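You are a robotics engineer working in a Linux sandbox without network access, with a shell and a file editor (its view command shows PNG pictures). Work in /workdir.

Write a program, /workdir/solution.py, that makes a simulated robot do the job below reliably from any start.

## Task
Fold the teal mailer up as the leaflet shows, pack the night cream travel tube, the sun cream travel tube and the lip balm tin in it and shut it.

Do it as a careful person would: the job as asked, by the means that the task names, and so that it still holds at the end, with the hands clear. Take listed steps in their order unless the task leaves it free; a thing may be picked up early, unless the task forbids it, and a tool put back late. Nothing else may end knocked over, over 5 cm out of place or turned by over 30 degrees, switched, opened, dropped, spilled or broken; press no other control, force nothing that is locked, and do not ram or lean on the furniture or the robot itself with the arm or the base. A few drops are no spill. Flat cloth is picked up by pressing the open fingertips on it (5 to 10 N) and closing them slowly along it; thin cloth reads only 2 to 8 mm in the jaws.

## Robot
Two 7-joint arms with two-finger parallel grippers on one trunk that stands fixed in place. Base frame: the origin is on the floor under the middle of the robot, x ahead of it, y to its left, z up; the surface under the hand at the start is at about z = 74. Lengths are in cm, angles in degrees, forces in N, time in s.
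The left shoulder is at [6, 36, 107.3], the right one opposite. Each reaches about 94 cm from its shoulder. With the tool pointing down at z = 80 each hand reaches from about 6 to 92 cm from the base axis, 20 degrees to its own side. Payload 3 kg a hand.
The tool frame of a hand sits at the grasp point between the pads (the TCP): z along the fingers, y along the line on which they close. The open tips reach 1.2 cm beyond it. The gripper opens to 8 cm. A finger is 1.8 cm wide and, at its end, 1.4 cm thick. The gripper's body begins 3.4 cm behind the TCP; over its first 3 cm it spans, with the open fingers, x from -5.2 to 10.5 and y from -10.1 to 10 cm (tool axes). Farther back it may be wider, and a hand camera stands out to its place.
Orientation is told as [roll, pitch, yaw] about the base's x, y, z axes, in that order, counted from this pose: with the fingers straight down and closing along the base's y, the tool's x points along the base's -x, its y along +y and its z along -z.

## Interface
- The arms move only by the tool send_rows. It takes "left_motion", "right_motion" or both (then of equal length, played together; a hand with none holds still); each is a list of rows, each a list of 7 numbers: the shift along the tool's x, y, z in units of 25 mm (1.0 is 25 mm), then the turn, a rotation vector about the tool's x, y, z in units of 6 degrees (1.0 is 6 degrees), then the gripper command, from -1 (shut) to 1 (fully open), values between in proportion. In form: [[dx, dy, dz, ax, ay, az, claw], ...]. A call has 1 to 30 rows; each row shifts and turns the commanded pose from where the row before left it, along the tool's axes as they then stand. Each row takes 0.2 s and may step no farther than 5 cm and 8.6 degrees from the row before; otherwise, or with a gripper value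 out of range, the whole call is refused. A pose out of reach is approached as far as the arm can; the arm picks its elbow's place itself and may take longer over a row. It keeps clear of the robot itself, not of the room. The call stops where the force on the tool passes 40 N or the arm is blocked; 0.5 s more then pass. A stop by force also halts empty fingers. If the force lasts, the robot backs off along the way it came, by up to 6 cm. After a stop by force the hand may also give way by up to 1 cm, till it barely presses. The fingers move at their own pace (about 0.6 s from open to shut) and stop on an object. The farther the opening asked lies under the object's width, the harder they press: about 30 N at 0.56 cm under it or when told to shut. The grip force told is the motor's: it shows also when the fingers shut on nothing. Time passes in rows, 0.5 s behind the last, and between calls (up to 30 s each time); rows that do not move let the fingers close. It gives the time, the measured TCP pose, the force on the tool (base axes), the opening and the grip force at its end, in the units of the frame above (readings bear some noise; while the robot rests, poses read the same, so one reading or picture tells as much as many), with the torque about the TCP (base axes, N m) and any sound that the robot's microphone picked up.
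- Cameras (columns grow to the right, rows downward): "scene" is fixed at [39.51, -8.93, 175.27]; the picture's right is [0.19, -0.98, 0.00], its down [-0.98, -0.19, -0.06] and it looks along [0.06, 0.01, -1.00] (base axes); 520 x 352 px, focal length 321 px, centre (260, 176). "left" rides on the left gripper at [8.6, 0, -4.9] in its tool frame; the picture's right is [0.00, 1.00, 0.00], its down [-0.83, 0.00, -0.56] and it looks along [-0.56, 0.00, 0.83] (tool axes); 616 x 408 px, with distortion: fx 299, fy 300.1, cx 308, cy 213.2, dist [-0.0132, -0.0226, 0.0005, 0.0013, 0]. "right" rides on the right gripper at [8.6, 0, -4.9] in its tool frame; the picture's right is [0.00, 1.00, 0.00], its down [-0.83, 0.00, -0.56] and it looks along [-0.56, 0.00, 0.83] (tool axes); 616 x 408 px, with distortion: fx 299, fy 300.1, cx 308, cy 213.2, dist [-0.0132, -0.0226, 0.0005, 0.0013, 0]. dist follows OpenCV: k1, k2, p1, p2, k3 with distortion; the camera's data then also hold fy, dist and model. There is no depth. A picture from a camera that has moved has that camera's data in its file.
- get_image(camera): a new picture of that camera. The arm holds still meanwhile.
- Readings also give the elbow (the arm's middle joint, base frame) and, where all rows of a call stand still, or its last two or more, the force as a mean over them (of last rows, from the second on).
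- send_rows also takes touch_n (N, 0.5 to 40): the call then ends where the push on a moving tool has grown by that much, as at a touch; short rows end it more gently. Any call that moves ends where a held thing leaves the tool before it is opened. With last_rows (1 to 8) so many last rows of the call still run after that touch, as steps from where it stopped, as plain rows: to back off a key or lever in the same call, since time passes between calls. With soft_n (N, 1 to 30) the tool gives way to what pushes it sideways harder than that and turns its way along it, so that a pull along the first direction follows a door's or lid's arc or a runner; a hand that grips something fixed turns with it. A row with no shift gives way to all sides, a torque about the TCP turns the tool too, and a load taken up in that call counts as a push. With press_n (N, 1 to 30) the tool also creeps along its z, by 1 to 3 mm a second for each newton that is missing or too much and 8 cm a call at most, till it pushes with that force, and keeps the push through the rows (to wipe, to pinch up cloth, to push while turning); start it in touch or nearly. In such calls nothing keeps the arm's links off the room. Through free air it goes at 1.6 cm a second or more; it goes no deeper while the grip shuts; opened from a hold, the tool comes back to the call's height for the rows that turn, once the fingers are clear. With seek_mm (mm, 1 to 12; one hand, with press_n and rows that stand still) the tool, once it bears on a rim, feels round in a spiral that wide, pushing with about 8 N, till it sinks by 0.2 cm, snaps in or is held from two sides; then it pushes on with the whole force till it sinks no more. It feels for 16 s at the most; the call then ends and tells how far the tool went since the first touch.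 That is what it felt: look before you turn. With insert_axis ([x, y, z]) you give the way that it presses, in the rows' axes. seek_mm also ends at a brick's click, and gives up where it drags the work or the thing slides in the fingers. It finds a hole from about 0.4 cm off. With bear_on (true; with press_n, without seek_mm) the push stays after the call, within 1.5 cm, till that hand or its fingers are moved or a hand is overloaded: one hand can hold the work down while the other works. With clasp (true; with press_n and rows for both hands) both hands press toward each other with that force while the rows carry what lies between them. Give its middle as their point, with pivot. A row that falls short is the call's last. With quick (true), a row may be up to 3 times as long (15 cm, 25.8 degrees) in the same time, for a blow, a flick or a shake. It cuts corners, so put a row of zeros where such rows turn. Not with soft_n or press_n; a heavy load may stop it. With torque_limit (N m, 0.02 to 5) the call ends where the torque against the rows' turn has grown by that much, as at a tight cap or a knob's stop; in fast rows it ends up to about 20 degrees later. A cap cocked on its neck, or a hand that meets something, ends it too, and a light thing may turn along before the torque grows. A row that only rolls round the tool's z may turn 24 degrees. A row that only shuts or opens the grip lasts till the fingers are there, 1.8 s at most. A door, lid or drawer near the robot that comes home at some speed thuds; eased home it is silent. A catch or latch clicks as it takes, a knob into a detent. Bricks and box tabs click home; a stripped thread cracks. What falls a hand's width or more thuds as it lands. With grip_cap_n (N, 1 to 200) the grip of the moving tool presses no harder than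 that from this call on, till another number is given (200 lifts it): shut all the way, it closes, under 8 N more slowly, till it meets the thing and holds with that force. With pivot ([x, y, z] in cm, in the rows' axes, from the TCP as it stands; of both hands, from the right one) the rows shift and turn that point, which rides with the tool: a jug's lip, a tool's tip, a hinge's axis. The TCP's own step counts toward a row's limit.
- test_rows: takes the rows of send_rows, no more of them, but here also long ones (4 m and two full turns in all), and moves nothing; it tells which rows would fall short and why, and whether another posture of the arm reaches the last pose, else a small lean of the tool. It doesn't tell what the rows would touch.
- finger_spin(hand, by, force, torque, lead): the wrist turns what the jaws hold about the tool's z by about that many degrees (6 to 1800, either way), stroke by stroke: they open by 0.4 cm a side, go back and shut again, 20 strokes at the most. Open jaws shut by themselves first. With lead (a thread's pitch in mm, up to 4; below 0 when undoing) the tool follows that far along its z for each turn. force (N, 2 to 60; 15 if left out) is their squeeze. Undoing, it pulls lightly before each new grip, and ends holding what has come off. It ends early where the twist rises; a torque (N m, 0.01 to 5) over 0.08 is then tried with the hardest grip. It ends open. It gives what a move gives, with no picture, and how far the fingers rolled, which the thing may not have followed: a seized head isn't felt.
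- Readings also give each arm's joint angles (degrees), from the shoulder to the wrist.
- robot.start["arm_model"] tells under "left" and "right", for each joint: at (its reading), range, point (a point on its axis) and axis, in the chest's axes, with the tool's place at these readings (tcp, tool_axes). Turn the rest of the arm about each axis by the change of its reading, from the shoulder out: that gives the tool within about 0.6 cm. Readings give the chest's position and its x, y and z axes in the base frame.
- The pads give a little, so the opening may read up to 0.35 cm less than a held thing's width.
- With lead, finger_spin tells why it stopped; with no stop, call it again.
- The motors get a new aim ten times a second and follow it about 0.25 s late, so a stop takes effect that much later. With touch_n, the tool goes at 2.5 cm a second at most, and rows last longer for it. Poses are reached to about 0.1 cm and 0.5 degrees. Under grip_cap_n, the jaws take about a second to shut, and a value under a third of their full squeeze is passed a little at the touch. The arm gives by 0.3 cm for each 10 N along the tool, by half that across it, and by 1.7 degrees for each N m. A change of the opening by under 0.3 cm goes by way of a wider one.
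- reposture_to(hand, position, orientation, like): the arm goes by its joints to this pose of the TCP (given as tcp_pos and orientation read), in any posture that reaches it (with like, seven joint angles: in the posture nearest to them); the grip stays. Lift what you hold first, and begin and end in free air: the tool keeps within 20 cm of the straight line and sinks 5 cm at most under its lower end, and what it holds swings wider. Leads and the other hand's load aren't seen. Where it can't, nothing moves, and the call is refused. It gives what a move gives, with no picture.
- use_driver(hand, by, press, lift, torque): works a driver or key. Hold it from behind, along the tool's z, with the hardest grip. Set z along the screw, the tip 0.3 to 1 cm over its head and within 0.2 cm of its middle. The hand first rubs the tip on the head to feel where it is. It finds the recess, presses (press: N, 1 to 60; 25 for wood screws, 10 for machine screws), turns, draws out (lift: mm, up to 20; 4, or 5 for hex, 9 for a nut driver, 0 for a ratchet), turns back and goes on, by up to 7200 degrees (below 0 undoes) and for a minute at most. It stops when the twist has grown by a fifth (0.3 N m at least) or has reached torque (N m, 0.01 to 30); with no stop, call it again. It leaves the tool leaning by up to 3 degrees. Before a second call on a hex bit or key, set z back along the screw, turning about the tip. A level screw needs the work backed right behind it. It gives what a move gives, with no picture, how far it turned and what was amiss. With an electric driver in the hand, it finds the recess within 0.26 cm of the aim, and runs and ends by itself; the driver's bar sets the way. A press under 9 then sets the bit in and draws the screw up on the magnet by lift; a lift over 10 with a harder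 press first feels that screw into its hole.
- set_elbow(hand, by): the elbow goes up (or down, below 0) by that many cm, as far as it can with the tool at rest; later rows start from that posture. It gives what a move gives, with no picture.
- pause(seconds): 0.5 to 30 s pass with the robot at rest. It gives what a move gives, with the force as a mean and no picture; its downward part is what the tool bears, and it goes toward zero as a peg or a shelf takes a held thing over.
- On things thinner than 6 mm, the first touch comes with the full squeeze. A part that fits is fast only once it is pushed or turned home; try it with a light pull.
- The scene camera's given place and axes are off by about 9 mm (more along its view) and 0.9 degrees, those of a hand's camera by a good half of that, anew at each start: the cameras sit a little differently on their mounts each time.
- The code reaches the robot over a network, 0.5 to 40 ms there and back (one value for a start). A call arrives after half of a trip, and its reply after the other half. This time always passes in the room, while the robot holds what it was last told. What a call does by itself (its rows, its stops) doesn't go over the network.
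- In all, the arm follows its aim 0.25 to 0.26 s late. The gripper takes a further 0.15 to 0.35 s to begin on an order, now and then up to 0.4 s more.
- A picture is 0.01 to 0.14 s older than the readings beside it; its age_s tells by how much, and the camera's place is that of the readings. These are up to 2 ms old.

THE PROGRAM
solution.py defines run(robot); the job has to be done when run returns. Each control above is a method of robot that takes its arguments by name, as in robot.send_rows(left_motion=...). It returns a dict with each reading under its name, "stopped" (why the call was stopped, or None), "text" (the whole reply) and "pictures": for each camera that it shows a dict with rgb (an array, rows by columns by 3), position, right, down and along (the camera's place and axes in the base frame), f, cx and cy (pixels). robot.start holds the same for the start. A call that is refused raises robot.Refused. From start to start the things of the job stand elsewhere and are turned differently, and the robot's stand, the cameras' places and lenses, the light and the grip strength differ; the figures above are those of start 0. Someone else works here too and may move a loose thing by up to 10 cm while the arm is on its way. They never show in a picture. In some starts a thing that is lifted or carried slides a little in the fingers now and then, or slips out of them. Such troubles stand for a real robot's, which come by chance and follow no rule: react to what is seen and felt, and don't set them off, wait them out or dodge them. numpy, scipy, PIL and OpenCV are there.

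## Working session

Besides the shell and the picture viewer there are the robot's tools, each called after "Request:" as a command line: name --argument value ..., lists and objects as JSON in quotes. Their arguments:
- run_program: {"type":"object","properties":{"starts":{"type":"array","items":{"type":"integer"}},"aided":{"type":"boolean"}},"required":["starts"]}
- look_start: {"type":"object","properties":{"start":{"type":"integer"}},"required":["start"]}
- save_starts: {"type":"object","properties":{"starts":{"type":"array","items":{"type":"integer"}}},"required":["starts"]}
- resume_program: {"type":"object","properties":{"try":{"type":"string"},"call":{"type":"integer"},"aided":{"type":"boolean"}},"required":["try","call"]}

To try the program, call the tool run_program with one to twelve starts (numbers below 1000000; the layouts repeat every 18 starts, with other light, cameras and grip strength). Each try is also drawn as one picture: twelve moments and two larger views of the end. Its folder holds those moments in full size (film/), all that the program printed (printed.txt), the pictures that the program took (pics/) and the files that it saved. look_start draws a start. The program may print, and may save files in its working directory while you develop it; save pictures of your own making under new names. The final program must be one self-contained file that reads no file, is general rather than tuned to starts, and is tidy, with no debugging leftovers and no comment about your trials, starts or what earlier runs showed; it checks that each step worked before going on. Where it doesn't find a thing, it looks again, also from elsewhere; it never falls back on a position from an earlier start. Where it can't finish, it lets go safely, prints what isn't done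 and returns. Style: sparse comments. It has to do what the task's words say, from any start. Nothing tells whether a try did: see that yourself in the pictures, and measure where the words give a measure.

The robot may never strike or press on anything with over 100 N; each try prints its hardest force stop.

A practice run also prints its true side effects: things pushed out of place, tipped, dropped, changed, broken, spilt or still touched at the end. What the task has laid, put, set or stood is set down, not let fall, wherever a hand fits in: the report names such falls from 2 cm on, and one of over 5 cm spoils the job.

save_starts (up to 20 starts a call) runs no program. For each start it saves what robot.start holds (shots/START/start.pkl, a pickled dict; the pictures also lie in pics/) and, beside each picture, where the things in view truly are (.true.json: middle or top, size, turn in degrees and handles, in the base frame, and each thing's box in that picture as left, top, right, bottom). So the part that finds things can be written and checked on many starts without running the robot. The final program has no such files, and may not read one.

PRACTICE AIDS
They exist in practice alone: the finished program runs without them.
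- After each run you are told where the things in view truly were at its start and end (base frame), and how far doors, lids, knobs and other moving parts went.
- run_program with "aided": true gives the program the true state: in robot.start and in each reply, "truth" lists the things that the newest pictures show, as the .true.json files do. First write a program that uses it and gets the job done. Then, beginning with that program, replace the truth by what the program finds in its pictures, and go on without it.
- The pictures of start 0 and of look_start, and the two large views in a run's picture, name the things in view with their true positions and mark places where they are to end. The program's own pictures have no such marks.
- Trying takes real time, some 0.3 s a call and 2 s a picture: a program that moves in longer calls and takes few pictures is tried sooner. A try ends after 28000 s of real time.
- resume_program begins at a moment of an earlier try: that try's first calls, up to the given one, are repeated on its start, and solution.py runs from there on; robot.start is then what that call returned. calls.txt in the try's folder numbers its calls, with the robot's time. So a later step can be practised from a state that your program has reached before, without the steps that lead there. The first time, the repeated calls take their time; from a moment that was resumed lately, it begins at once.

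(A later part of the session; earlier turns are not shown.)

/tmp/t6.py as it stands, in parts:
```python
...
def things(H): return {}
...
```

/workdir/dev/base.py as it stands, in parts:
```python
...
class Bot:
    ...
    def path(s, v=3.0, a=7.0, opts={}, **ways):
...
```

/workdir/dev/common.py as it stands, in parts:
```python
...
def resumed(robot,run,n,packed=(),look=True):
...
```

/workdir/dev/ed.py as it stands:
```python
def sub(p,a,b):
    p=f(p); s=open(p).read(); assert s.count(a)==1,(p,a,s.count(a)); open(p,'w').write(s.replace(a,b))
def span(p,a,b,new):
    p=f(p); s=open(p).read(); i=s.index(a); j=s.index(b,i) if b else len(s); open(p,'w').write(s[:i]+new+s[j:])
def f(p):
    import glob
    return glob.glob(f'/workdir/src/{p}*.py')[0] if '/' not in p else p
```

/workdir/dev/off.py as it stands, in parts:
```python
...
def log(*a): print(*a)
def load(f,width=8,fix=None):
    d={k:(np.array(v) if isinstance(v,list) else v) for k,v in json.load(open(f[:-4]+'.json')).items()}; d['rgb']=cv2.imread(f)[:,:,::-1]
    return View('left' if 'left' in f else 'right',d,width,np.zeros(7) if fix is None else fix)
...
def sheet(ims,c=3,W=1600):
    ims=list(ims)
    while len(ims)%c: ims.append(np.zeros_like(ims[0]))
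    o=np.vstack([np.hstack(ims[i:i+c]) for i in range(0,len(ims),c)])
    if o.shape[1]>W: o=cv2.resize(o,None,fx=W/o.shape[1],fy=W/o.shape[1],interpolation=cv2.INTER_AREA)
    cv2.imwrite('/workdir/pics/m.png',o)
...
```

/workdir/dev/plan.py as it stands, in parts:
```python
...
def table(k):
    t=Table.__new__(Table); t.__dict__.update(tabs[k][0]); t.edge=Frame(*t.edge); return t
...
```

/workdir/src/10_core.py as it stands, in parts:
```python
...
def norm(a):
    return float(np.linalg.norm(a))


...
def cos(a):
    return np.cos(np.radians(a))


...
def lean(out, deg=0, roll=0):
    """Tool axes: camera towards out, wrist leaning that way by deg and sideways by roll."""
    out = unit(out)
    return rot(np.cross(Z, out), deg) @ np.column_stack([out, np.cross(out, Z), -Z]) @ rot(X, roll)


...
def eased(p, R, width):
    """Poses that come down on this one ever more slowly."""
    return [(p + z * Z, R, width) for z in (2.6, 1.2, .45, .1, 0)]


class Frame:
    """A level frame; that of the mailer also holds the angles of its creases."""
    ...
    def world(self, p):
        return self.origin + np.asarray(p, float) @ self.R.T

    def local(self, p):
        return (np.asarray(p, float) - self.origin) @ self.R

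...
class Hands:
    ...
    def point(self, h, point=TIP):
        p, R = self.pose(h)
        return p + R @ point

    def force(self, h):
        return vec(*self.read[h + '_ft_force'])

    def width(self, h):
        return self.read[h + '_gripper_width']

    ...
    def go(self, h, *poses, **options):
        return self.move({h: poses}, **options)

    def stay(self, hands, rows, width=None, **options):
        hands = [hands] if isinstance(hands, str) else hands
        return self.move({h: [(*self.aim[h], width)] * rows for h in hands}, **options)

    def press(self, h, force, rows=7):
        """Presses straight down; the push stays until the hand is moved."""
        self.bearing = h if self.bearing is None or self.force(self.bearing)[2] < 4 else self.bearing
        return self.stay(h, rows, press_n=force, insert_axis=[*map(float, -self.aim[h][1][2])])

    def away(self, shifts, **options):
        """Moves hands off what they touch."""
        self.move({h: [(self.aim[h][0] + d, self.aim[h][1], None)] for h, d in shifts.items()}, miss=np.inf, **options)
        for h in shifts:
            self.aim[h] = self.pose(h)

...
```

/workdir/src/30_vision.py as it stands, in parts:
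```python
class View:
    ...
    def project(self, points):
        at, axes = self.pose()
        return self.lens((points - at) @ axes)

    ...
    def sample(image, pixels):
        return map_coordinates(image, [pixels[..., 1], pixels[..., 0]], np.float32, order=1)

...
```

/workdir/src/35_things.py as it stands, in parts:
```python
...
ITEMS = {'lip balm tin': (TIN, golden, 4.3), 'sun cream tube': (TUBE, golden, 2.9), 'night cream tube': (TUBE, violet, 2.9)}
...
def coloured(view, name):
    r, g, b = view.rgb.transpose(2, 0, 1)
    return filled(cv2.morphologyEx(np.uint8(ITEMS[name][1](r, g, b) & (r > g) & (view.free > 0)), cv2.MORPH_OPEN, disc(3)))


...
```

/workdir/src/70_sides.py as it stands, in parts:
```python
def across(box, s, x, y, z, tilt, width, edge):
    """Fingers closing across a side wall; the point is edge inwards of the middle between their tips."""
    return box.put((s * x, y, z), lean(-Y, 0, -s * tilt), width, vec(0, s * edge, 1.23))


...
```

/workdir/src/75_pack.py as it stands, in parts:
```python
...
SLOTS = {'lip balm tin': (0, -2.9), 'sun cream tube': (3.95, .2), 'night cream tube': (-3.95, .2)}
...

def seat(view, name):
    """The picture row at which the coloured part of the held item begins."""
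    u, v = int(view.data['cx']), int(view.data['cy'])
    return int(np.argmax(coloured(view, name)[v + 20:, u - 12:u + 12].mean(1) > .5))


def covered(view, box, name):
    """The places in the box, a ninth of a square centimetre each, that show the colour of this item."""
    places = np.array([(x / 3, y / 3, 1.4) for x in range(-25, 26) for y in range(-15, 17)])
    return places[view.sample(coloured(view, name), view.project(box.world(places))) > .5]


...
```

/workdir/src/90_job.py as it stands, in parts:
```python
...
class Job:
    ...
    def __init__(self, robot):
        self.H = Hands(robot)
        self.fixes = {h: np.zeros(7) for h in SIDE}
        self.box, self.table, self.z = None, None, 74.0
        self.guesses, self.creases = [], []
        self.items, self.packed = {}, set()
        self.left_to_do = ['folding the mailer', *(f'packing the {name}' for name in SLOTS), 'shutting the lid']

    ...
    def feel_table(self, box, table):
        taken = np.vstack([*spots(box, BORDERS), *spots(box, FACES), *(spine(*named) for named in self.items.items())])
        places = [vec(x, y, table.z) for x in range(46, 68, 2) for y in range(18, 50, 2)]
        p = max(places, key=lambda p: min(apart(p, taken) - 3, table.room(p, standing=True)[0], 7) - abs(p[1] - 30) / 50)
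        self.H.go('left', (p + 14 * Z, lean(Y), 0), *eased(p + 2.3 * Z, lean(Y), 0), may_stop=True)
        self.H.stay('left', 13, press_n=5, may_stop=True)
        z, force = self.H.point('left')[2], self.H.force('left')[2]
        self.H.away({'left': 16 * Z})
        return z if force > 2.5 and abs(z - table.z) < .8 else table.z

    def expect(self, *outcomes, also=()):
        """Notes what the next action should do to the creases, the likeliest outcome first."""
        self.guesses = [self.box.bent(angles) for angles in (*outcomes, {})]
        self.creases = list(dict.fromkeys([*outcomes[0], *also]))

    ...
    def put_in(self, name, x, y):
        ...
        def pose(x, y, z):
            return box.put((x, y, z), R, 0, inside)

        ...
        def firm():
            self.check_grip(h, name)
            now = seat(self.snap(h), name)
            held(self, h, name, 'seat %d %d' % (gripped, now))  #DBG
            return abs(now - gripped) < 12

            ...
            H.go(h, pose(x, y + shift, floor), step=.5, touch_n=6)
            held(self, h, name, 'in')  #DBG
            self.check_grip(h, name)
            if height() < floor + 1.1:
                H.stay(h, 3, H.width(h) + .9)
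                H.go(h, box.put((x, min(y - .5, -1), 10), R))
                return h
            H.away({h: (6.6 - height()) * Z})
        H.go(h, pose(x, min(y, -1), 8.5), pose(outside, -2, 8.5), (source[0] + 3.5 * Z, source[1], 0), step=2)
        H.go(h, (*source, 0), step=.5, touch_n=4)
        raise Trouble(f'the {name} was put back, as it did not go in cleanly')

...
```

Request:
run_program --starts '[1,7]' --aided true

```text
start 1: the program ran to its end; ended at 751 s after 375 calls; force stops 0; side effects: none; picture: runs/062_start1/film.png
truly, at the start (base frame, cm): teal mailer middle [56.3, -0.6, 74.1], turned -65.0 degrees; night cream travel tube middle [54.1, 43.3, 74.8], turned -71.0 degrees; teal mailer inside top [56.7, -0.5, 74.3], turned -65.0 degrees; sun cream travel tube middle [52.2, -22.8, 74.8], turned -128.0 degrees; lip balm tin middle [74.7, -15.5, 74.9], turned -20.0 degrees; teal mailer right inner wall middle [64.1, -17.1, 74.1], turned to 0.0 degrees (shut 90.0, open 0.0); teal mailer right front ear middle [53.8, -14.6, 74.1], turned to -0.0 degrees (shut 90.0, open 0.0); teal mailer left inner wall middle [48.5, 15.8, 74.1], turned to 0.0 degrees (shut 90.0, open 0.0); teal mailer right wall top middle [62.8, -14.4, 74.1], turned to 0.0 degrees (shut 90.0, open 0.0); teal mailer right outer wall middle [61.5, -11.6, 74.1], turned to -0.0 degrees (shut 90.0, open 0.0); teal mailer left wall top middle [49.8, 13.1, 74.1], turned to 0.0 degrees (shut 90.0, open 0.0); teal mailer left outer wall middle [51.1, 10.3, 74.1], turned to -0.0 degrees (shut 90.0, open 0.0); teal mailer left back ear middle [58.9, 13.3, 74.1], turned to 0.0 degrees (shut 90.0, open 0.0); teal mailer right back ear middle [68.7, -7.4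, 74.1], turned to 0.0 degrees (shut 90.0, open 0.0); teal mailer left front ear middle [43.9, 6.2, 74.1], turned to -0.0 degrees (shut 90.0, open 0.0); teal mailer front wall middle [48.8, -4.2, 74.1], turned to 0.0 degrees (shut 90.0, open 0.0)
truly, at the end (base frame, cm): teal mailer right wall top middle [54.8, -8.4, 79.7], turned to 79.7 degrees (shut 90.0, open 0.0); teal mailer left wall top middle [53.2, 9.5, 79.7], turned to 83.0 degrees (shut 90.0, open 0.0); teal mailer right outer wall middle [54.9, -8.8, 76.9], turned to 89.6 degrees (shut 90.0, open 0.0); teal mailer right lid wing middle [54.7, -7.4, 77.6], turned to 95.9 degrees (shut 90.0, open 0.0); teal mailer right inner wall middle [54.8, -8.1, 77.1], turned to 99.5 degrees (shut 90.0, open 0.0); teal mailer left outer wall middle [53.2, 9.9, 76.9], turned to 89.5 degrees (shut 90.0, open 0.0); teal mailer left lid wing middle [53.3, 8.5, 77.6], turned to 96.1 degrees (shut 90.0, open 0.0); teal mailer left inner wall middle [53.3, 9.1, 77.0], turned to 96.2 degrees (shut 90.0, open 0.0); teal mailer lid middle [54.1, 0.5, 79.6], turned to 89.5 degrees (shut 90.0, open 0.0); teal mailer tuck flap middle [48.7, 0.1, 77.1], turned to 90.1 degrees (shut 90.0, open 0.0); teal mailer front wall middle [48.4, 0.0, 76.9], turned to 89.0 degrees (shut 90.0, open 0.0); teal mailer back wall middle [59.6, 1.0, 76.9], turned to 91.4 degrees (shut 90.0, open 0.0)
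truly, parts that move: teal mailer right inner wall turns from 90 (shut) to 0 (open) degrees: 0 at the start, 0 to 115.3 on the way, 99.5 at the end; teal mailer right front ear turns from 90 (shut) to 0 (open) degrees: -0 at the start, -0.1 to 153.5 on the way, 89.5 at the end; teal mailer left inner wall turns from 90 (shut) to 0 (open) degrees: 0 at the start, 0 to 110.6 on the way, 96.2 at the end; teal mailer right wall top turns from 90 (shut) to 0 (open) degrees: 0 at the start, 0 to 81.1 on the way, 79.7 at the end; teal mailer right outer wall turns from 90 (shut) to 0 (open) degrees: -0 at the start, -0 to 90.5 on the way, 89.6 at the end; teal mailer left wall top turns from 90 (shut) to 0 (open) degrees: 0 at the start, 0 to 98.9 on the way, 83 at the end; teal mailer left outer wall turns from 90 (shut) to 0 (open) degrees: -0 at the start, -0.2 to 90.3 on the way, 89.5 at the end; teal mailer left back ear turns from 90 (shut) to 0 (open) degrees: 0 at the start, 0 to 89.7 on the way, 89.5 at the end
The mailer is folded, packed and shut.

start 7: the program ran to its end; ended at 632 s after 311 calls; force stops 1, the hardest at 40 N; side effects: none; picture: runs/062_start7/film.png
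truly, at the start (base frame, cm): teal mailer middle [57.3, 7.3, 74.1], turned 102.0 degrees; night cream travel tube middle [56.6, 35.1, 74.8], turned -114.0 degrees; teal mailer inside top [56.9, 7.2, 74.3], turned 102.0 degrees; sun cream travel tube middle [56.6, -19.4, 74.8], turned -101.0 degrees; lip balm tin middle [44.3, -14.9, 74.9], turned 7.0 degrees; teal mailer right inner wall middle [53.5, 25.2, 74.1], turned to 0.0 degrees (shut 90.0, open 0.0); teal mailer left inner wall middle [61.0, -10.5, 74.1], turned to 0.0 degrees (shut 90.0, open 0.0); teal mailer right wall top middle [54.2, 22.2, 74.1], turned to 0.0 degrees (shut 90.0, open 0.0); teal mailer left wall top middle [60.4, -7.5, 74.1], turned to 0.0 degrees (shut 90.0, open 0.0); teal mailer right front ear middle [63.0, 20.2, 74.1], turned to -0.0 degrees (shut 90.0, open 0.0); teal mailer right outer wall middle [54.8, 19.2, 74.1], turned to -0.0 degrees (shut 90.0, open 0.0); teal mailer left back ear middle [51.5, -5.6, 74.1], turned to 0.0 degrees (shut 90.0, open 0.0); teal mailer left outer wall middle [59.7, -4.5, 74.1], turned to -0.0 degrees (shut 90.0, open 0.0); teal mailer left lid wing middle [42.9, -6.1, 74.1], turned to 0.0 degrees (shut 90.0, open 0.0); teal mailer right back ear middle [46.8, 16.9, 74.1], turned to 0.0 degrees (shut 90.0, open 0.0); teal mailer left front ear middle [67.7, -2.2, 74.1], turned to -0.0 degrees (shut 90.0, open 0.0)
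truly, at the end (base frame, cm): teal mailer middle [53.9, 0.5, 74.1], turned -90.0 degrees; night cream travel tube middle [55.9, 38.9, 74.8], turned -90.0 degrees; teal mailer inside top [54.3, 0.5, 74.3], turned -90.0 degrees; sun cream travel tube middle [55.7, -37.1, 74.8], turned -92.0 degrees; lip balm tin middle [52.7, -46.1, 74.9], turned 8.0 degrees; teal mailer right lid wing middle [59.5, -9.7, 85.3], turned to -1.4 degrees (shut 90.0, open 0.0); teal mailer left lid wing middle [59.5, 10.7, 85.3], turned to -0.5 degrees (shut 90.0, open 0.0); teal mailer tuck flap middle [59.4, 0.5, 93.0], turned to 0.7 degrees (shut 90.0, open 0.0); teal mailer right wall top middle [53.9, -8.5, 79.7], turned to 79.8 degrees (shut 90.0, open 0.0); teal mailer left wall top middle [54.0, 9.6, 79.7], turned to 81.9 degrees (shut 90.0, open 0.0); teal mailer right outer wall middle [53.9, -8.8, 76.9], turned to 89.6 degrees (shut 90.0, open 0.0); teal mailer left outer wall middle [54.0, 9.9, 76.9], turned to 89.5 degrees (shut 90.0, open 0.0); teal mailer right front ear middle [50.7, -8.4, 76.8], turned to 89.5 degrees (shut 90.0, open 0.0); teal mailer left front ear middle [50.8, 9.6, 76.8], turned to 89.5 degrees (shut 90.0, open 0.0); teal mailer right inner wall middle [53.9, -8.1, 77.1], turned to 99.3 degrees (shut 90.0, open 0.0); teal mailer left inner wall middle [54.0, 9.2, 77.0], turned to 97.2 degrees (shut 90.0, open 0.0)
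truly, parts that move: teal mailer right inner wall turns from 90 (shut) to 0 (open) degrees: 0 at the start, -0.2 to 109.8 on the way, 99.3 at the end; teal mailer left inner wall turns from 90 (shut) to 0 (open) degrees: 0 at the start, 0 to 110.4 on the way, 97.2 at the end; teal mailer right wall top turns from 90 (shut) to 0 (open) degrees: 0 at the start, -0.3 to 80.2 on the way, 79.8 at the end; teal mailer left wall top turns from 90 (shut) to 0 (open) degrees: 0 at the start, 0 to 98.9 on the way, 81.9 at the end; teal mailer right front ear turns from 90 (shut) to 0 (open) degrees: -0 at the start, -0.1 to 150.5 on the way, 89.5 at the end; teal mailer right outer wall turns from 90 (shut) to 0 (open) degrees: -0 at the start, -0 to 90.4 on the way, 89.6 at the end; teal mailer left back ear turns from 90 (shut) to 0 (open) degrees: 0 at the start, 0 to 90.8 on the way, 89.5 at the end; teal mailer left outer wall turns from 90 (shut) to 0 (open) degrees: -0 at the start, -0.2 to 90.4 on the way, 89.5 at the end
Trouble with packing the lip balm tin: the lip balm tin was put back, as it did not go in cleanly
Trouble with packing the lip balm tin: the lip balm tin was put back, as it did not go in cleanly
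Stopped: packing the lip balm tin did not succeed. Not done: packing the lip balm tin, packing the sun cream tube, packing the night cream tube, shutting the lid.
```

```bash
cd /workdir; Q=1 dev/L 062 '*' '==|!!|GIVE|DONE|stopped|SHORT|heard' 150; dev/L 062 '*' 'pinched|seated' 230 | sed -E 's/M\[[^]]*\][-,.0-9]*//; s/ [lr][fb]e=[0-9]+//g'
```

```text
## 062_start1 375 751.1 s get_image
== clearing the sun cream tube away t=29
== clearing the lip balm tin away t=51
== the front wall t=71
== pushing the blank to the table edge t=71
== the back wall t=122
== moving the mailer t=122
== the left ears t=197
== moving the mailer t=197
== the right ears t=261
== the right side wall t=304
== loosening the right side t=304
== the right side wall t=417
 (221) heard: click, click
== the left side wall t=482
 (245) heard: click, click | ARMS gap 1.5 l5 l5 | q [30,31,0,128,0,20,30] [66,31,-30,130,86,33,-127]
== packing the lip balm tin t=524
== packing the sun cream tube t=564
 (289) stopped in row 12 (right hand): the force on the tool changed by as much as was asked; the commanded pose now lies on the row's line, as far al
== packing the night cream tube t=596
 (310) stopped in row 12 (left hand): the force on the tool changed by as much as was asked; the commanded pose now lies on the row's line, as far alo
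== the left wing t=630
== the right wing t=666
== the lid t=703
DONE t=751
## 062_start7 311 632.4 s get_image
 (17) stopped in row 7 (left hand): FORCE at 40 N
== clearing the night cream tube away t=29
== clearing the sun cream tube away t=49
== clearing the lip balm tin away t=68
== the front wall t=89
== pushing the blank to the table edge t=89
== pushing the blank to the table edge t=118
== pushing the blank to the table edge t=152
== the back wall t=209
== moving the mailer t=209
== moving the mailer t=234
== the left ears t=303
== moving the mailer t=303
== the right ears t=367
== the right side wall t=410
== loosening the right side t=410
 (238) heard: click, click
== the left side wall t=506
 (260) heard: click, click | ARMS gap 1.9 l5 l5 | q [28,31,1,129,-3,20,32] [42,28,-4,130,77,22,-125]
== packing the lip balm tin t=549
!! trouble the lip balm tin was put back, as it did not go in cleanly
== packing the lip balm tin t=590
 (303) stopped in row 7 (right hand): the force on the tool changed by as much as was asked; the commanded pose now lies on the row's line, as far alo
!! trouble the lip balm tin was put back, as it did not go in cleanly
GIVE UP packing the lip balm tin did not succeed
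## 062_start1 375 751.1 s get_image
[177] pinched l:[-8.1 0. 6.] f[-3.3 1.3 16.5] w6.8 r:[8.9 -1.5 1.7] f[-1.5 2.2 3.1] w0.9  F=90 ro=90 rt=68 ri=112 lw=-2
[179] seated 6.8 l:[-8.1 0. 6.] f[-2.6 2.1 15.8] w6.8 r:[8.9 -1.5 1.4] f[2. -2. 16.8] w0.9  F=90 ro=90 rt=68 ri=112 lw=-2
[182] pinched l:[-8. -0. 6.] f[-1.6 1.1 17.] w6.8 r:[9. -1.5 1.4] f[0.9 -2.1 10.6] w0.9  F=90 ro=90 rt=69 ri=111 lw=-2
[184] seated 7.6 l:[-8. -0. 6.] f[-0.9 1.4 15.1] w6.8 r:[9. -1.5 1.3] f[2.8 -5. 20.3] w0.9  F=90 ro=90 rt=69 ri=111 lw=-2
[187] pinched l:[-8. -0. 6.] f[-0.8 1.4 15.7] w6.8 r:[9. -1.4 1.4] f[4.1 -1.3 12.9] w0.9  F=90 ro=90 rt=69 ri=111
[189] seated 4.6 l:[-8. -0. 6.] f[-1.3 1.4 16.3] w6.8 r:[9. -1.4 1.3] f[4.1 -1.4 15.7] w0.9  F=90 ro=90 rt=69 ri=111
[216] pinched l:[-8. -0. 6.] f[-0.9 -0.5 14.9] w6.8 r:[9. -1.7 1.6] f[-3.9 1.6 0.7] w0.9  F=90 ro=90 rt=64 ri=115
[218] seated 7.2 l:[-7.9 -0. 6.] f[-0. -0.6 14.] w6.8 r:[9. -1.6 1.3] f[0.9 -3.6 16.8] w0.9  F=89 ro=90 rt=73 ri=107
[221] pinched l:[-7.9 -0. 6.] f[-0.6 0.3 14.3] w6.8 r:[9.1 -1.6 1.3] f[-0.6 -3.3 7.3] w0.9  F=89 ro=90 rt=81 ri=99
[223] seated 7.2 l:[-7.9 -0. 6.] f[0.6 0.4 14.5] w6.8 r:[9. -1.5 1.2] f[0.9 -7.7 21.] w1.0  F=89 ro=90 rt=81 ri=99
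[243] pinched l:[-8.8 -1.5 1.7] f[0.4 -3. 8.3] w0.9 r:[5. -5.5 3.1] f[0.1 1.3 8.4] w0.3  F=89 lo=90 lt=70 li=110 ro=90 rt=80 ri=99
[245] seated 6.6 l:[-8.8 -1.3 1.2] f[-1.9 -4.3 18.7] w1.0 r:[5. -5.5 3.1] f[-0.8 1.4 9.2] w0.3  F=89 lo=90 lt=82 li=98 ro=90 rt=80 ri=99
[326] wing pinched l:[-5.8 5.6 11.5] f[-0.9 1. 1.] w0.5 r:[0.6 -5.5 3.1] f[2.3 -1.1 10.3] w0.3  F=90 lt=83 li=96 rt=80 ri=99 lw=172
[344] wing pinched l:[-0.6 -5.5 2.8] f[-1.1 -0.7 9.3] w0.3 r:[5.8 5.7 11.6] f[2.5 -0.5 0.6] w0.6  F=90 lo=90 lt=83 li=96 rt=80 rw=172
## 062_start7 311 632.4 s get_image
[236] pinched l:[-7.9 0. 6.] f[-0.5 1.2 13.7] w6.8 r:[8.8 -1.5 1.7] f[-2.2 1.9 0.5] w0.9  F=87 ro=90 rt=70 ri=110
[238] seated 5.7 l:[-7.9 0. 6.] f[-1. 2.3 13.9] w6.8 r:[8.9 -1.5 1.3] f[2. -4.4 17.7] w0.9  F=87 ro=90 rt=80 ri=100
[258] pinched l:[-9. -1.4 2.] f[-1.4 -0.1 5.8] w0.9 r:[5. -5.5 2.9] f[-0.8 1. 9.8] w0.3  F=89 lo=90 lt=70 li=110 ro=90 rt=80 ri=99
[260] seated 5.6 l:[-9. -1.3 1.2] f[-3.6 -4.7 17.6] w0.9 r:[5. -5.5 2.9] f[-1. 2.4 7.3] w0.3  F=89 lo=90 lt=82 li=98 ro=90 rt=80 ri=99
```

```bash
cd /workdir
cp -r src /tmp/src_062; dev/L 062 7 'lip b|inspect|stopped' 150 | tail -24; dev/L 062 1 . 250 | tail -22 | sed -E 's/ [lr]([fb]e|[oti])=[0-9]+//g'; dev/L 062 '*' 'braced|raised|rolled' 250 | sed -E 's/ [lr]w=[-0-9]+//g'
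```

```text
## 062_start7 311 632.4 s get_image
 (17) stopped in row 7 (left hand): FORCE at 40 N
== clearing the lip balm tin away t=68
[44] lip b at [44.6 -14.9] 0 like0.96 err[-0.3 0.]
[47] lip b gripped w4.25 fz-0.2 inhand[0.2 0. 0.8] tilt0
[48] lip b parked w4.25 fz6.0 inhand[0.1 0.1 0.8] tilt0
[51] lip b at [52.9 -46.2] 0 like0.96 err[-0.2 0.]
== packing the lip balm tin t=549
 inspect lip balm tin 0.1111111111111111 0
[273] lip b at [52.9 -46.2] 0 like0.97 err[-0.2 0.]
[276] lip b gripped w4.30 fz0.5 inhand[0.4 0. 0.7] tilt0
[280] lip b seat 49 103 w4.30 fz0.0 inhand[0.4 -0. 0.7] tilt3
!! trouble the lip balm tin was put back, as it did not go in cleanly
== packing the lip balm tin t=590
 inspect lip balm tin 0.4444444444444444 0
[294] lip b at [52.9 -46.] 0 like0.96 err[-0.2 -0.1]
[297] lip b gripped w4.28 fz-0.3 inhand[0.3 0. 0.9] tilt0
[301] lip b seat 46 97 w4.28 fz-0.8 inhand[0.3 -0.1 1.] tilt3
 (303) stopped in row 7 (right hand): the force on the tool changed by as much as was asked; the commanded pose now lies on the row's line, as far alo
!! trouble the lip balm tin was put back, as it did not go in cleanly
GIVE UP packing the lip balm tin did not succeed
 inspect night cream tube 20.444444444444443 0
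[317] look [53.6 0.7] -89.5 fit0.82 mis0.015 err[0.2 0.2] 0.5 L=2/nan
== the left wing t=630
[321] hold r:[0.6 -5.6 3.1] f[2.1 -3.3 9.9] w0.3 M[53.7, 0.5, 74.1],-90.0,0 F=89 B=91
[326] wing pinched l:[-5.8 5.6 11.5] f[-0.9 1. 1.] w0.5 r:[0.6 -5.5 3.1] f[2.3 -1.1 10.3] w0.3 M[53.8, 0.5, 74.2],-90.0,0 F=90 lw=172
[335] look [53.8 0.8] -89.2 fit0.75 mis0.016 err[0.2 0.3] 0.8 lw=98/96 L=2/nan
== the right wing t=666
[339] hold l:[-0.6 -5.6 2.8] f[-1.3 -3.9 11.9] w0.3 M[53.8, 0.5, 74.1],-89.0,0 F=90 B=91
[344] wing pinched l:[-0.6 -5.5 2.8] f[-1.1 -0.7 9.3] w0.3 r:[5.8 5.7 11.6] f[2.5 -0.5 0.6] w0.6 M[53.9, 0.6, 74.2],-89.0,0 F=90 rw=172
[353] look [54.1 0.9] -88.7 fit0.70 mis0.018 err[0.2 0.3] 0.3 rw=91/96 L=2/nan
== the lid t=703
[356] tuck held r:[5.4 5.9 18.6] f[-0.8 -0.7 5.2] w0.3 M[54.0, 0.6, 74.2],-89.0,0 F=90 B=91 L=-2 T=2 lw=96 rw=96
[357] tuck carried r:[5.6 -4.5 13.4] f[-0.8 0.1 1.6] w0.3 M[57.1, 0.5, 75.3],-89.0,12 F=90 B=91 L=49 T=13 lw=96 rw=96
[359] lid met l:[-1. 3. 7.6] f[-0.9 1.9 2.4] w8.0 r:[5.6 -4.9 13.3] f[1. -4.2 0.2] w0.3 M[54.2, 0.5, 74.1],-88.0,0 B=91 L=48 T=26 lw=96 rw=96
[365] tuck pushed l:[-1.2 3. 7.2] f[-1.9 8. 0.8] w8.0 r:[0.1 -4.8 7.8] f[0.7 -6.6 3.8] w0.0 M[54.9, 0.6, 74.1],-85.0,0 F=90 B=91 L=63 T=115 lw=96 rw=96
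[366] down l:[-1.1 2.8 7.] f[-1.4 6.7 1.8] w8.0 r:[0.2 -5.1 7.1] f[1.4 -5.8 2.7] w0.0 M[54.8, 0.5, 74.1],-85.0,0 F=90 B=91 L=67 T=112 lw=96 rw=96
[367] down l:[-1. 2.5 6.6] f[-1.5 3.6 1.] w8.0 r:[0.2 -5.6 6.6] f[0.3 -3.7 1.8] w0.0 M[54.7, 0.5, 74.1],-85.0,0 F=90 B=91 L=70 T=105 lw=96 rw=96
 (368) ARMS gap 1.8 body blk | q [26,41,2,97,24,62,-74] [127,83,-68,128,102,34,-6]
[368] down l:[-1. 2.3 6.3] f[-1.1 3.3 -1.2] w8.0 r:[0.2 -5.8 6.2] f[0.7 -2.9 1.8] w0.0 M[54.6, 0.5, 74.2],-86.0,0 F=90 B=91 L=72 T=103 lw=96 rw=96
[370] shut l:[-0.9 1.7 5.2] f[-0.1 -0.2 1.6] w7.9 r:[0.2 -10.7 9.1] f[-0.1 0.6 0.1] w0.0 M[54.0, 0.5, 74.1],-85.0,0 F=89 B=91 L=90 T=90 lw=96 rw=96
[375] look [54. 0.8] -85.0 fit0.86 mis0.016 err[0. 0.3] 0.0 L=109/nan T=91/nan
DONE t=751
## 062_start1 375 751.1 s get_image
[169] braced l:[-8.2 3.4 5.1] f[-1.5 1. 15.6] w6.8 M[53.4, 0.0, 74.1],-90.0,0 F=90 B=92 lfe=72 rfe=85 lbe=87 rbe=88
[174] raised l:[-8. -0. 6.] f[-0.8 2.1 16.6] w6.8 r:[10.6 -1.5 10.1] f[1.9 0.7 0.8] w0.0 M[53.4, 0.0, 74.2],-90.0,0 lfe=72 rfe=89 lbe=87 rbe=89 ro=84 rt=6 ri=6
[175] rolled l:[-8. 0. 6.] f[0. 2.5 16.2] w6.8 r:[7.8 -1.6 1.8] f[-0.8 -0.1 1.2] w4.0 M[53.4, 0.0, 74.1],-90.0,0 F=90 lfe=73 rfe=90 lbe=87 rbe=90 ro=89 rt=72 ri=73
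[209] braced l:[-8.2 3.3 5.1] f[-3.1 -1. 15.1] w6.8 M[53.4, 0.1, 74.1],-90.0,0 F=90 B=90 lfe=72 rfe=86 lbe=85 ri=65
[214] rolled l:[-8. -0.1 6.] f[-1.1 -1.3 15.] w6.8 r:[7.9 -1.7 1.7] f[-0.7 0.1 0.1] w4.0 M[53.4, 0.1, 74.1],-90.0,0 F=90 lfe=73 rfe=89 lbe=86 rbe=89 ro=87 rt=53 ri=94
[241] rolled l:[-7.5 -1.5 1.6] f[1.4 -0.1 1.9] w4.0 r:[5.1 -5.5 3.1] f[3.3 -1.2 10.8] w0.3 M[53.9, 0.0, 74.1],-91.0,0 F=89 lfe=90 rfe=90 lbe=90 rbe=90 lo=90 lt=99 li=47 ro=90 rt=80 ri=99
## 062_start7 311 632.4 s get_image
[228] braced l:[-8.1 3.4 5.1] f[-1. 0.5 15.5] w6.8 M[53.8, 0.3, 74.1],-90.0,0 F=89 B=92 lfe=77 rfe=84 lbe=86 rbe=88
[233] raised l:[-8. 0. 6.] f[-1.1 1.8 13.6] w6.8 r:[10.5 -1.5 10.1] f[1.8 1.1 0.2] w0.0 M[53.8, 0.3, 74.2],-90.0,0 lfe=77 rfe=89 lbe=87 rbe=89 ro=84 rt=6 ri=6
[234] rolled l:[-7.9 0. 6.] f[-0.2 2.4 14.2] w6.8 r:[7.6 -1.4 1.9] f[-1.4 0.9 0.4] w4.0 M[53.8, 0.3, 74.1],-90.0,0 F=90 lfe=78 rfe=90 lbe=88 rbe=90 ro=89 rt=72 ri=72
[256] rolled l:[-7.7 -1.4 1.9] f[1.8 -1.2 2.1] w4.0 r:[5.1 -5.5 2.9] f[2.3 0.3 8.5] w0.3 M[54.1, 0.4, 74.1],-91.0,0 F=89 lfe=90 rfe=90 lbe=90 rbe=90 lo=90 lt=99 li=45 ro=90 rt=80 ri=99
```

View /workdir/runs/062_start1/film.png

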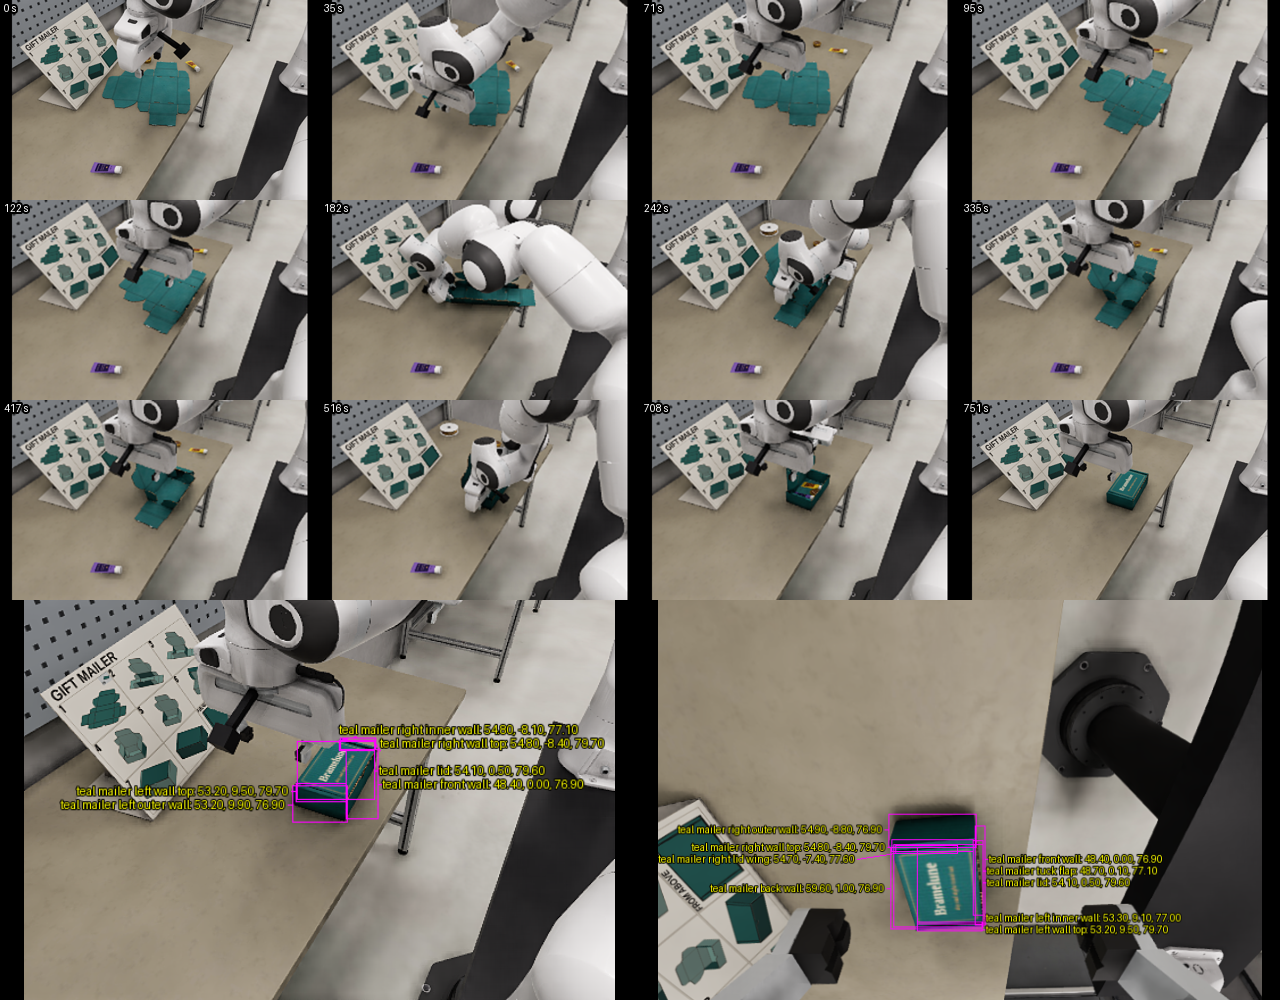

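```bash
cd /workdir; Q=1 dev/L 062 7 'survey|dragged|look' 200 | sed -n 1,16p; cat > /tmp/o2.py <<'E'
exec(open('/workdir/dev/off.py').read())
ims=[]
for run,idx in (('062_start7',(-4,-3)),('062_start1',None)):
    fs=sorted(glob.glob(f'/workdir/runs/{run}/pics/*.png'))
    print([os.path.basename(f)[:-4] for f in fs[-32:]])
fs=sorted(glob.glob(f'/workdir/runs/062_start7/pics/*.png'))[-4:-2]
for f in fs:
    v=load(f,4.3); m=coloured(v,'lip balm tin'); im=np.uint8(v.data['rgb'][:,:,::-1]).copy()
    cv2.drawContours(im,cv2.findContours(m,0,1)[0],-1,(0,0,255),1); ims.append(im)
sheet(ims,2,1232)
E
python3 /tmp/o2.py
```

```text
## 062_start7 311 632.4 s get_image
survey z 73.99 vision 73.99 edge 30.375 0.0 0.9754385964912281
[18] survey [57.1 7.4] 101.9 fit0.98 mis0.000 err[-0.2 0.1] -0.1
[30] look [57.2 7.4] 101.9 fit1.00 mis0.003 err[-0.1 0.1] -0.1
[42] look [57.2 7.4] 101.9 fit1.00 mis0.003 err[-0.1 0.1] -0.1
[54] look [57.2 7.4] 101.9 fit0.99 mis0.003 err[-0.1 0.1] -0.1
[70] look [53.5 11.5] 161.9 fit0.99 mis0.003 err[-0.1 0.1] -0.1
[87] look [48.5 10.6] -137.1 fit0.99 mis0.002 err[-0.1 0.1] -0.1
[104] look [38.9 -0.1] -92.0 fit1.00 mis0.003 err[-0.1 0.1] 0.0
[114] look [39.1 -0.1] -92.1 fit0.99 mis0.003 err[-0.2 0.1] -0.1 F=67/nan
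[118] dragged l:[0. -5.6 2.8] f[1.8 -1.4 9.4] w0.3 M[44.2, 1.9, 74.1],-155.0,0 F=89
[125] look [44.9 0.2] -155.5 fit0.98 mis0.004 err[-0.1 0.1] -0.5 F=69/66
[129] dragged l:[-0.1 -5.7 2.7] f[0.3 -1.2 3.7] w0.2 M[44.5, 2.1, 74.2],-155.0,0 F=90
[136] look [44.3 2.1] -155.0 fit0.98 mis0.004 err[-0.1 0.1] 0.0 F=70/66
[155] look [44.2 2.7] -155.0 fit0.92 mis0.006 err[-0. 0.1] -0.0 B=70/70 F=67/66 L=3/1
[159] dragged l:[0.1 -5.6 2.7] f[-1. 0. 5.4] w0.2 M[54.1, 0.0, 74.1],-90.0,0 F=89 B=65
['139_left', '140_right', '152_left', '153_right', '165_left', '166_right', '187_left', '188_right', '199_left', '200_right', '217_left', '218_right', '235_left', '236_right', '255_left', '256_right', '286_left', '287_right', '310_left', '311_right', '314_right', '317_right', '321_right', '324_right', '333_left', '334_right', '336_right', '339_right', '343_right', '346_right', '356_left', '357_right']
['236_right', '269_left', '270_right', '294_left', '295_right', '297_right', '300_right', '304_right', '308_right', '314_right', '317_left', '318_right', '320_right', '324_right', '328_right', '331_right', '337_right', '339_left', '340_right', '342_left', '346_left', '350_left', '353_left', '359_left', '361_left', '362_right', '380_left', '381_right', '399_left', '400_right', '423_left', '424_right']
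```

View /workdir/pics/m.png

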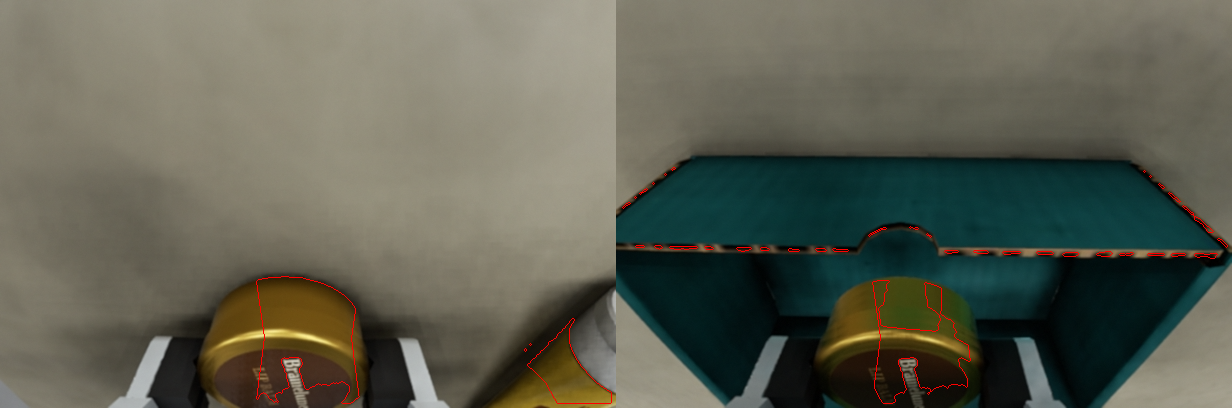

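```bash
cd /workdir; python3 - <<'E'
exec(open('dev/ed.py').read())
span('75',"def seat(","def covered",'''def seat(view, name):
    """The picture row at which the coloured part of the held item begins."""
    u, v = int(view.data['cx']), int(view.data['cy'])
    rows = ITEMS[name][1](*view.rgb[v:, u - 12:u + 12].transpose(2, 0, 1)).mean(1) > .5
    return int(np.argmax(np.convolve(rows, np.ones(12), 'valid')))


''')
span('90',"        self.H.go('left', (p + 14 * Z","    def expect",'''        self.H.go('left', (p + 14 * Z, lean(Y), 0), *eased(p + 1.8 * Z, lean(Y), 0), may_stop=True)
        touched = not self.H.go('left', (p + .5 * Z, lean(Y), 0), step=.05, touch_n=4)
        z = self.H.point('left')[2]
        log('   felt', touched, z, self.H.force('left'))  #DBG
        self.H.away({'left': 16 * Z})
        return z if touched and abs(z - table.z) < .45 else table.z

''')
sub('90',"self.items, self.packed = {}, set()","self.items, self.packed, self.regripped = {}, set(), set()")
sub('90',"return abs(now - gripped) < 12","return abs(now - gripped) < 12 or name in self.regripped")
sub('90',"        H.go(h, pose(x, min(y, -1), 8.5), pose(outside","        self.regripped.add(name)\n        H.go(h, pose(x, min(y, -1), 8.5), pose(outside")
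E
cat > /tmp/o3.py <<'E'
exec(open('/workdir/dev/off.py').read())
for run,pairs in (('062_start7',[('321_right','324_right',0),('343_right','346_right',0)]),('062_start1',[('304_right','308_right',0),('328_right','331_right',1),('350_left','353_left',2)])):
    for a,b,n in pairs: print(run,n,[seat(load(f'/workdir/runs/{run}/pics/{x}.png',3),list(SLOTS)[n]) for x in (a,b)])
E
python3 /tmp/o3.py
cat > dev/t.py <<'E'
def sw(H,tag,box,h='right'):
    t=things(H); g=lambda k:t.get('teal mailer right '+k,{}).get('now',np.nan); o,p,i=g('outer wall'),g('wall top'),g('inner wall')
    x=9.33+5.49*cos(o)+.68*cos(o+p)+5.5*cos(o+p+i)
    log(f"[{H.n}] {tag} tip{box.local(H.point(h)).round(2)} f{(H.force(h)@box.R).round(1)} w{H.width(h):.2f} g{H.read[h+'_gripper_force']:.1f} o{o} t{p} i{i} x={x:.2f}")
def run(robot):
    J=resumed(robot,'062_start1',175,look=False); H=J.H; box=J.box; h='right'; s=1
    sw(H,'rolled',box)
    H.go(h, across(box, s, 9, -1.5, 1.7, 0, 0, 0), step=.5); H.stay(h,4,0); sw(H,'pinched',box)
    H.stay(h,3,1.7); sw(H,'open',box)
    H.press(h,10); sw(H,'press',box)
    for cap in (2,4,6,9,14):
        H.stay(h,5,0,grip_cap_n=cap); sw(H,f'cap{cap}',box)
        H.press(h,12,4); sw(H,'press',box)
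        if H.clicks: break
    H.stay(h,3,1.5,grip_cap_n=200); sw(H,'open',box)
    H.press(h,18); sw(H,'press',box)
    H.stay(h,3,4); H.away({h:9*Z}); sw(H,'off',box)
E
dev/b
```

```text
062_start7 0 [69, 71]
062_start7 0 [66, 68]
062_start1 0 [49, 51]
062_start1 1 [104, 104]
062_start1 2 [87, 87]
```

Request:
resume_program --try "062_start1" --call 175 --aided true

```text
start 1: the program ran to its end; ended at 408 s after 18 calls; force stops 2, the hardest at 40 N; side effects: none; picture: runs/063_start1/film.png
truly, at the start (base frame, cm): teal mailer middle [56.3, -0.6, 74.1], turned -65.0 degrees; night cream travel tube middle [54.1, 43.3, 74.8], turned -71.0 degrees; teal mailer inside top [56.7, -0.5, 74.3], turned -65.0 degrees; sun cream travel tube middle [52.2, -22.8, 74.8], turned -128.0 degrees; lip balm tin middle [74.7, -15.5, 74.9], turned -20.0 degrees; teal mailer right inner wall middle [64.1, -17.1, 74.1], turned to 0.0 degrees (shut 90.0, open 0.0); teal mailer right front ear middle [53.8, -14.6, 74.1], turned to -0.0 degrees (shut 90.0, open 0.0); teal mailer left inner wall middle [48.5, 15.8, 74.1], turned to 0.0 degrees (shut 90.0, open 0.0); teal mailer right wall top middle [62.8, -14.4, 74.1], turned to 0.0 degrees (shut 90.0, open 0.0); teal mailer right outer wall middle [61.5, -11.6, 74.1], turned to -0.0 degrees (shut 90.0, open 0.0); teal mailer left wall top middle [49.8, 13.1, 74.1], turned to 0.0 degrees (shut 90.0, open 0.0); teal mailer left outer wall middle [51.1, 10.3, 74.1], turned to -0.0 degrees (shut 90.0, open 0.0); teal mailer left back ear middle [58.9, 13.3, 74.1], turned to 0.0 degrees (shut 90.0, open 0.0); teal mailer right back ear middle [68.7, -7.4, 74.1], turned to 0.0 degrees (shut 90.0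, open 0.0); teal mailer left front ear middle [43.9, 6.2, 74.1], turned to -0.0 degrees (shut 90.0, open 0.0); teal mailer front wall middle [48.8, -4.2, 74.1], turned to 0.0 degrees (shut 90.0, open 0.0)
truly, at the end (base frame, cm): teal mailer middle [39.6, -4.9, 75.8], turned -88.0 degrees; night cream travel tube middle [54.1, 43.3, 74.8], turned -71.0 degrees; teal mailer inside top [40.0, -4.9, 75.9], turned -88.0 degrees; sun cream travel tube middle [55.3, -35.2, 75.5], turned -177.0 degrees; lip balm tin middle [68.2, -37.0, 74.9], turned -20.0 degrees; teal mailer left lid wing middle [55.8, 5.7, 74.2], turned to 1.0 degrees (shut 90.0, open 0.0); teal mailer left back ear middle [47.3, 6.8, 74.2], turned to 0.1 degrees (shut 90.0, open 0.0); teal mailer back wall middle [47.8, -4.7, 74.2], turned to 16.8 degrees (shut 90.0, open 0.0); teal mailer lid middle [56.0, -4.5, 74.2], turned to 0.3 degrees (shut 90.0, open 0.0); teal mailer right lid wing middle [56.4, -14.7, 74.2], turned to 0.6 degrees (shut 90.0, open 0.0); teal mailer right back ear middle [47.9, -16.2, 74.2], turned to 0.2 degrees (shut 90.0, open 0.0); teal mailer left wall top middle [39.2, 10.3, 75.9], turned to 0.4 degrees (shut 90.0, open 0.0); teal mailer left outer wall middle [39.3, 7.2, 75.9], turned to 0.4 degrees (shut 90.0, open 0.0); teal mailer left inner wall middle [39.1, 13.3, 75.9], turned to 0.0 degrees (shut 90.0, open 0.0); teal mailer tuck flap middle [63.9, -4.3, 74.2], turned to 1.0 degrees (shut 90.0, open 0.0); teal mailer right outer wall middle [39.9, -17.0, 75.9], turned to 0.5 degrees (shut 90.0, open 0.0)
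truly, parts that move: teal mailer right inner wall turns from 90 (shut) to 0 (open) degrees: 0 at the start, 0 to 1.1 on the way, 0.7 at the end; teal mailer right front ear turns from 90 (shut) to 0 (open) degrees: -0 at the start, -0.1 to -0 on the way, -0 at the end; teal mailer left inner wall turns from 90 (shut) to 0 (open) degrees: 0 at the start, 0 to 0.1 on the way, 0 at the end; teal mailer right wall top turns from 90 (shut) to 0 (open) degrees: 0 at the start, 0 to 1.1 on the way, 0.6 at the end; teal mailer right outer wall turns from 90 (shut) to 0 (open) degrees: -0 at the start, -0 to 1.4 on the way, 0.5 at the end; teal mailer left wall top turns from 90 (shut) to 0 (open) degrees: 0 at the start, 0 to 0.6 on the way, 0.4 at the end; teal mailer left outer wall turns from 90 (shut) to 0 (open) degrees: -0 at the start, -0.1 to 2 on the way, 0.4 at the end; teal mailer left back ear turns from 90 (shut) to 0 (open) degrees: 0 at the start, -1.2 to 1.1 on the way, 0.1 at the end
```

```bash
cd /workdir; dev/L 063 1
```

```text
## 063_start1 193 408.3 s send_rows
[175] rolled tip[10.83 -1.61 0.34] f[-0.9 -0.1 0.6] w4.02 g0.2 o1.1 tnan inan x=nan
[177] pinched tip[9. -1.46 1.57] f[-0.7 0.1 -1.3] w0.02 g24.9 o1.0 tnan inan x=nan
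[178] open tip[9.01 -1.47 1.57] f[-0. -0.4 0.4] w1.71 g0.1 o1.0 tnan inan x=nan
[179] press tip[8.95 -1.46 0.28] f[2.9 -2.9 10.2] w1.71 g0.1 o1.0 tnan inan x=nan
[180] cap2 tip[8.97 -1.42 0.28] f[1.4 -0.4 9.5] w0.00 g0.2 o0.9 tnan inan x=nan
[181] press tip[8.97 -1.42 0.27] f[1.3 -2. 12.1] w0.00 g0.1 o0.9 tnan inan x=nan
[182] cap4 tip[8.97 -1.42 0.27] f[1.4 -1.2 11.6] w0.00 g0.4 o0.9 tnan inan x=nan
[183] press tip[8.97 -1.42 0.27] f[2.2 -1.4 11.8] w0.00 g0.1 o0.9 tnan inan x=nan
[184] cap6 tip[8.97 -1.42 0.27] f[1.5 -0.6 12.] w0.00 g0.4 o0.9 tnan inan x=nan
[185] press tip[8.97 -1.41 0.27] f[1.3 -1.3 12.] w0.00 g0.5 o0.9 tnan inan x=nan
[186] cap9 tip[8.96 -1.41 0.27] f[1.7 -1.1 11.3] w0.00 g0.3 o0.9 tnan inan x=nan
[187] press tip[8.96 -1.41 0.27] f[1.9 -1.3 11.7] w0.00 g0.3 o0.9 tnan inan x=nan
[188] cap14 tip[8.96 -1.41 0.27] f[1.4 -1.4 11.6] w0.00 g0.4 o0.9 tnan inan x=nan
[189] press tip[8.96 -1.41 0.27] f[1.4 -0.9 11.9] w0.00 g0.2 o0.9 tnan inan x=nan
[190] open tip[8.99 -1.44 0.29] f[-0.9 0.3 0.4] w1.51 g0.0 o0.8 tnan inan x=nan
[191] press tip[8.97 -1.43 0.26] f[4.4 -5.9 19.] w1.47 g0.0 o0.8 tnan inan x=nan
[193] off tip[8.87 -1.42 8.52] f[-0.7 0.1 -0.5] w4.01 g0.0 o0.5 tnan inan x=nan
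```

```bash
cd /workdir
cat > /tmp/o4.py <<'E'
exec(open('/workdir/dev/off.py').read())
ims=[]
for run in ('062_start1','061_start3','062_start7'):
    S=pickle.load(open(f'/workdir/runs/{run}/state.pkl','rb')); L=S['looks'][0]; b=Frame(L['origin'],L['yaw'])
    fs=[f for f in sorted(glob.glob(f'/workdir/runs/{run}/pics/*.png')) if '000' not in os.path.basename(f)][:10]
    V=[load(f,8,S['fixes']['left' if 'left' in f else 'right']) for f in fs]
    for s in (1,-1):
        c=b.world((s*9,0,0)); best=None
        for v in V:
            px=v.project(b.world([(s*8.6,3,.3),(s*8.6,-3,.3),(s*21,3,.3)]))
            if (v.sample(v.free,px)>.9).all():
                d=norm(v.pose()[0]-c)**2/(v.pose()[0][2]-74)
                if best is None or d<best[0]: best=(d,v)
        v=best[1]; xs=np.r_[np.arange(7.5,10,.02),np.arange(20,22,.02)]; ys=np.arange(-5,5,.02)
        P=np.array([[(s*x,y,.3) for x in xs] for y in ys]); px=v.project(b.world(P.reshape(-1,3))).reshape(len(ys),len(xs),2).astype(np.float32)
        im=cv2.remap(np.uint8(v.data['rgb'][:,:,::-1]),px[...,0],px[...,1],cv2.INTER_CUBIC); im=np.uint8(np.clip(im*1.5,0,255))
        for x in (8,8.5,9,9.5,20.5,21,21.5): i=np.argmin(abs(xs-x)); im[240:260,i]=(0,0,255)
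        ims.append(im)
sheet(ims,6,1400)
E
python3 /tmp/o4.py
```

```text
(no output)
```

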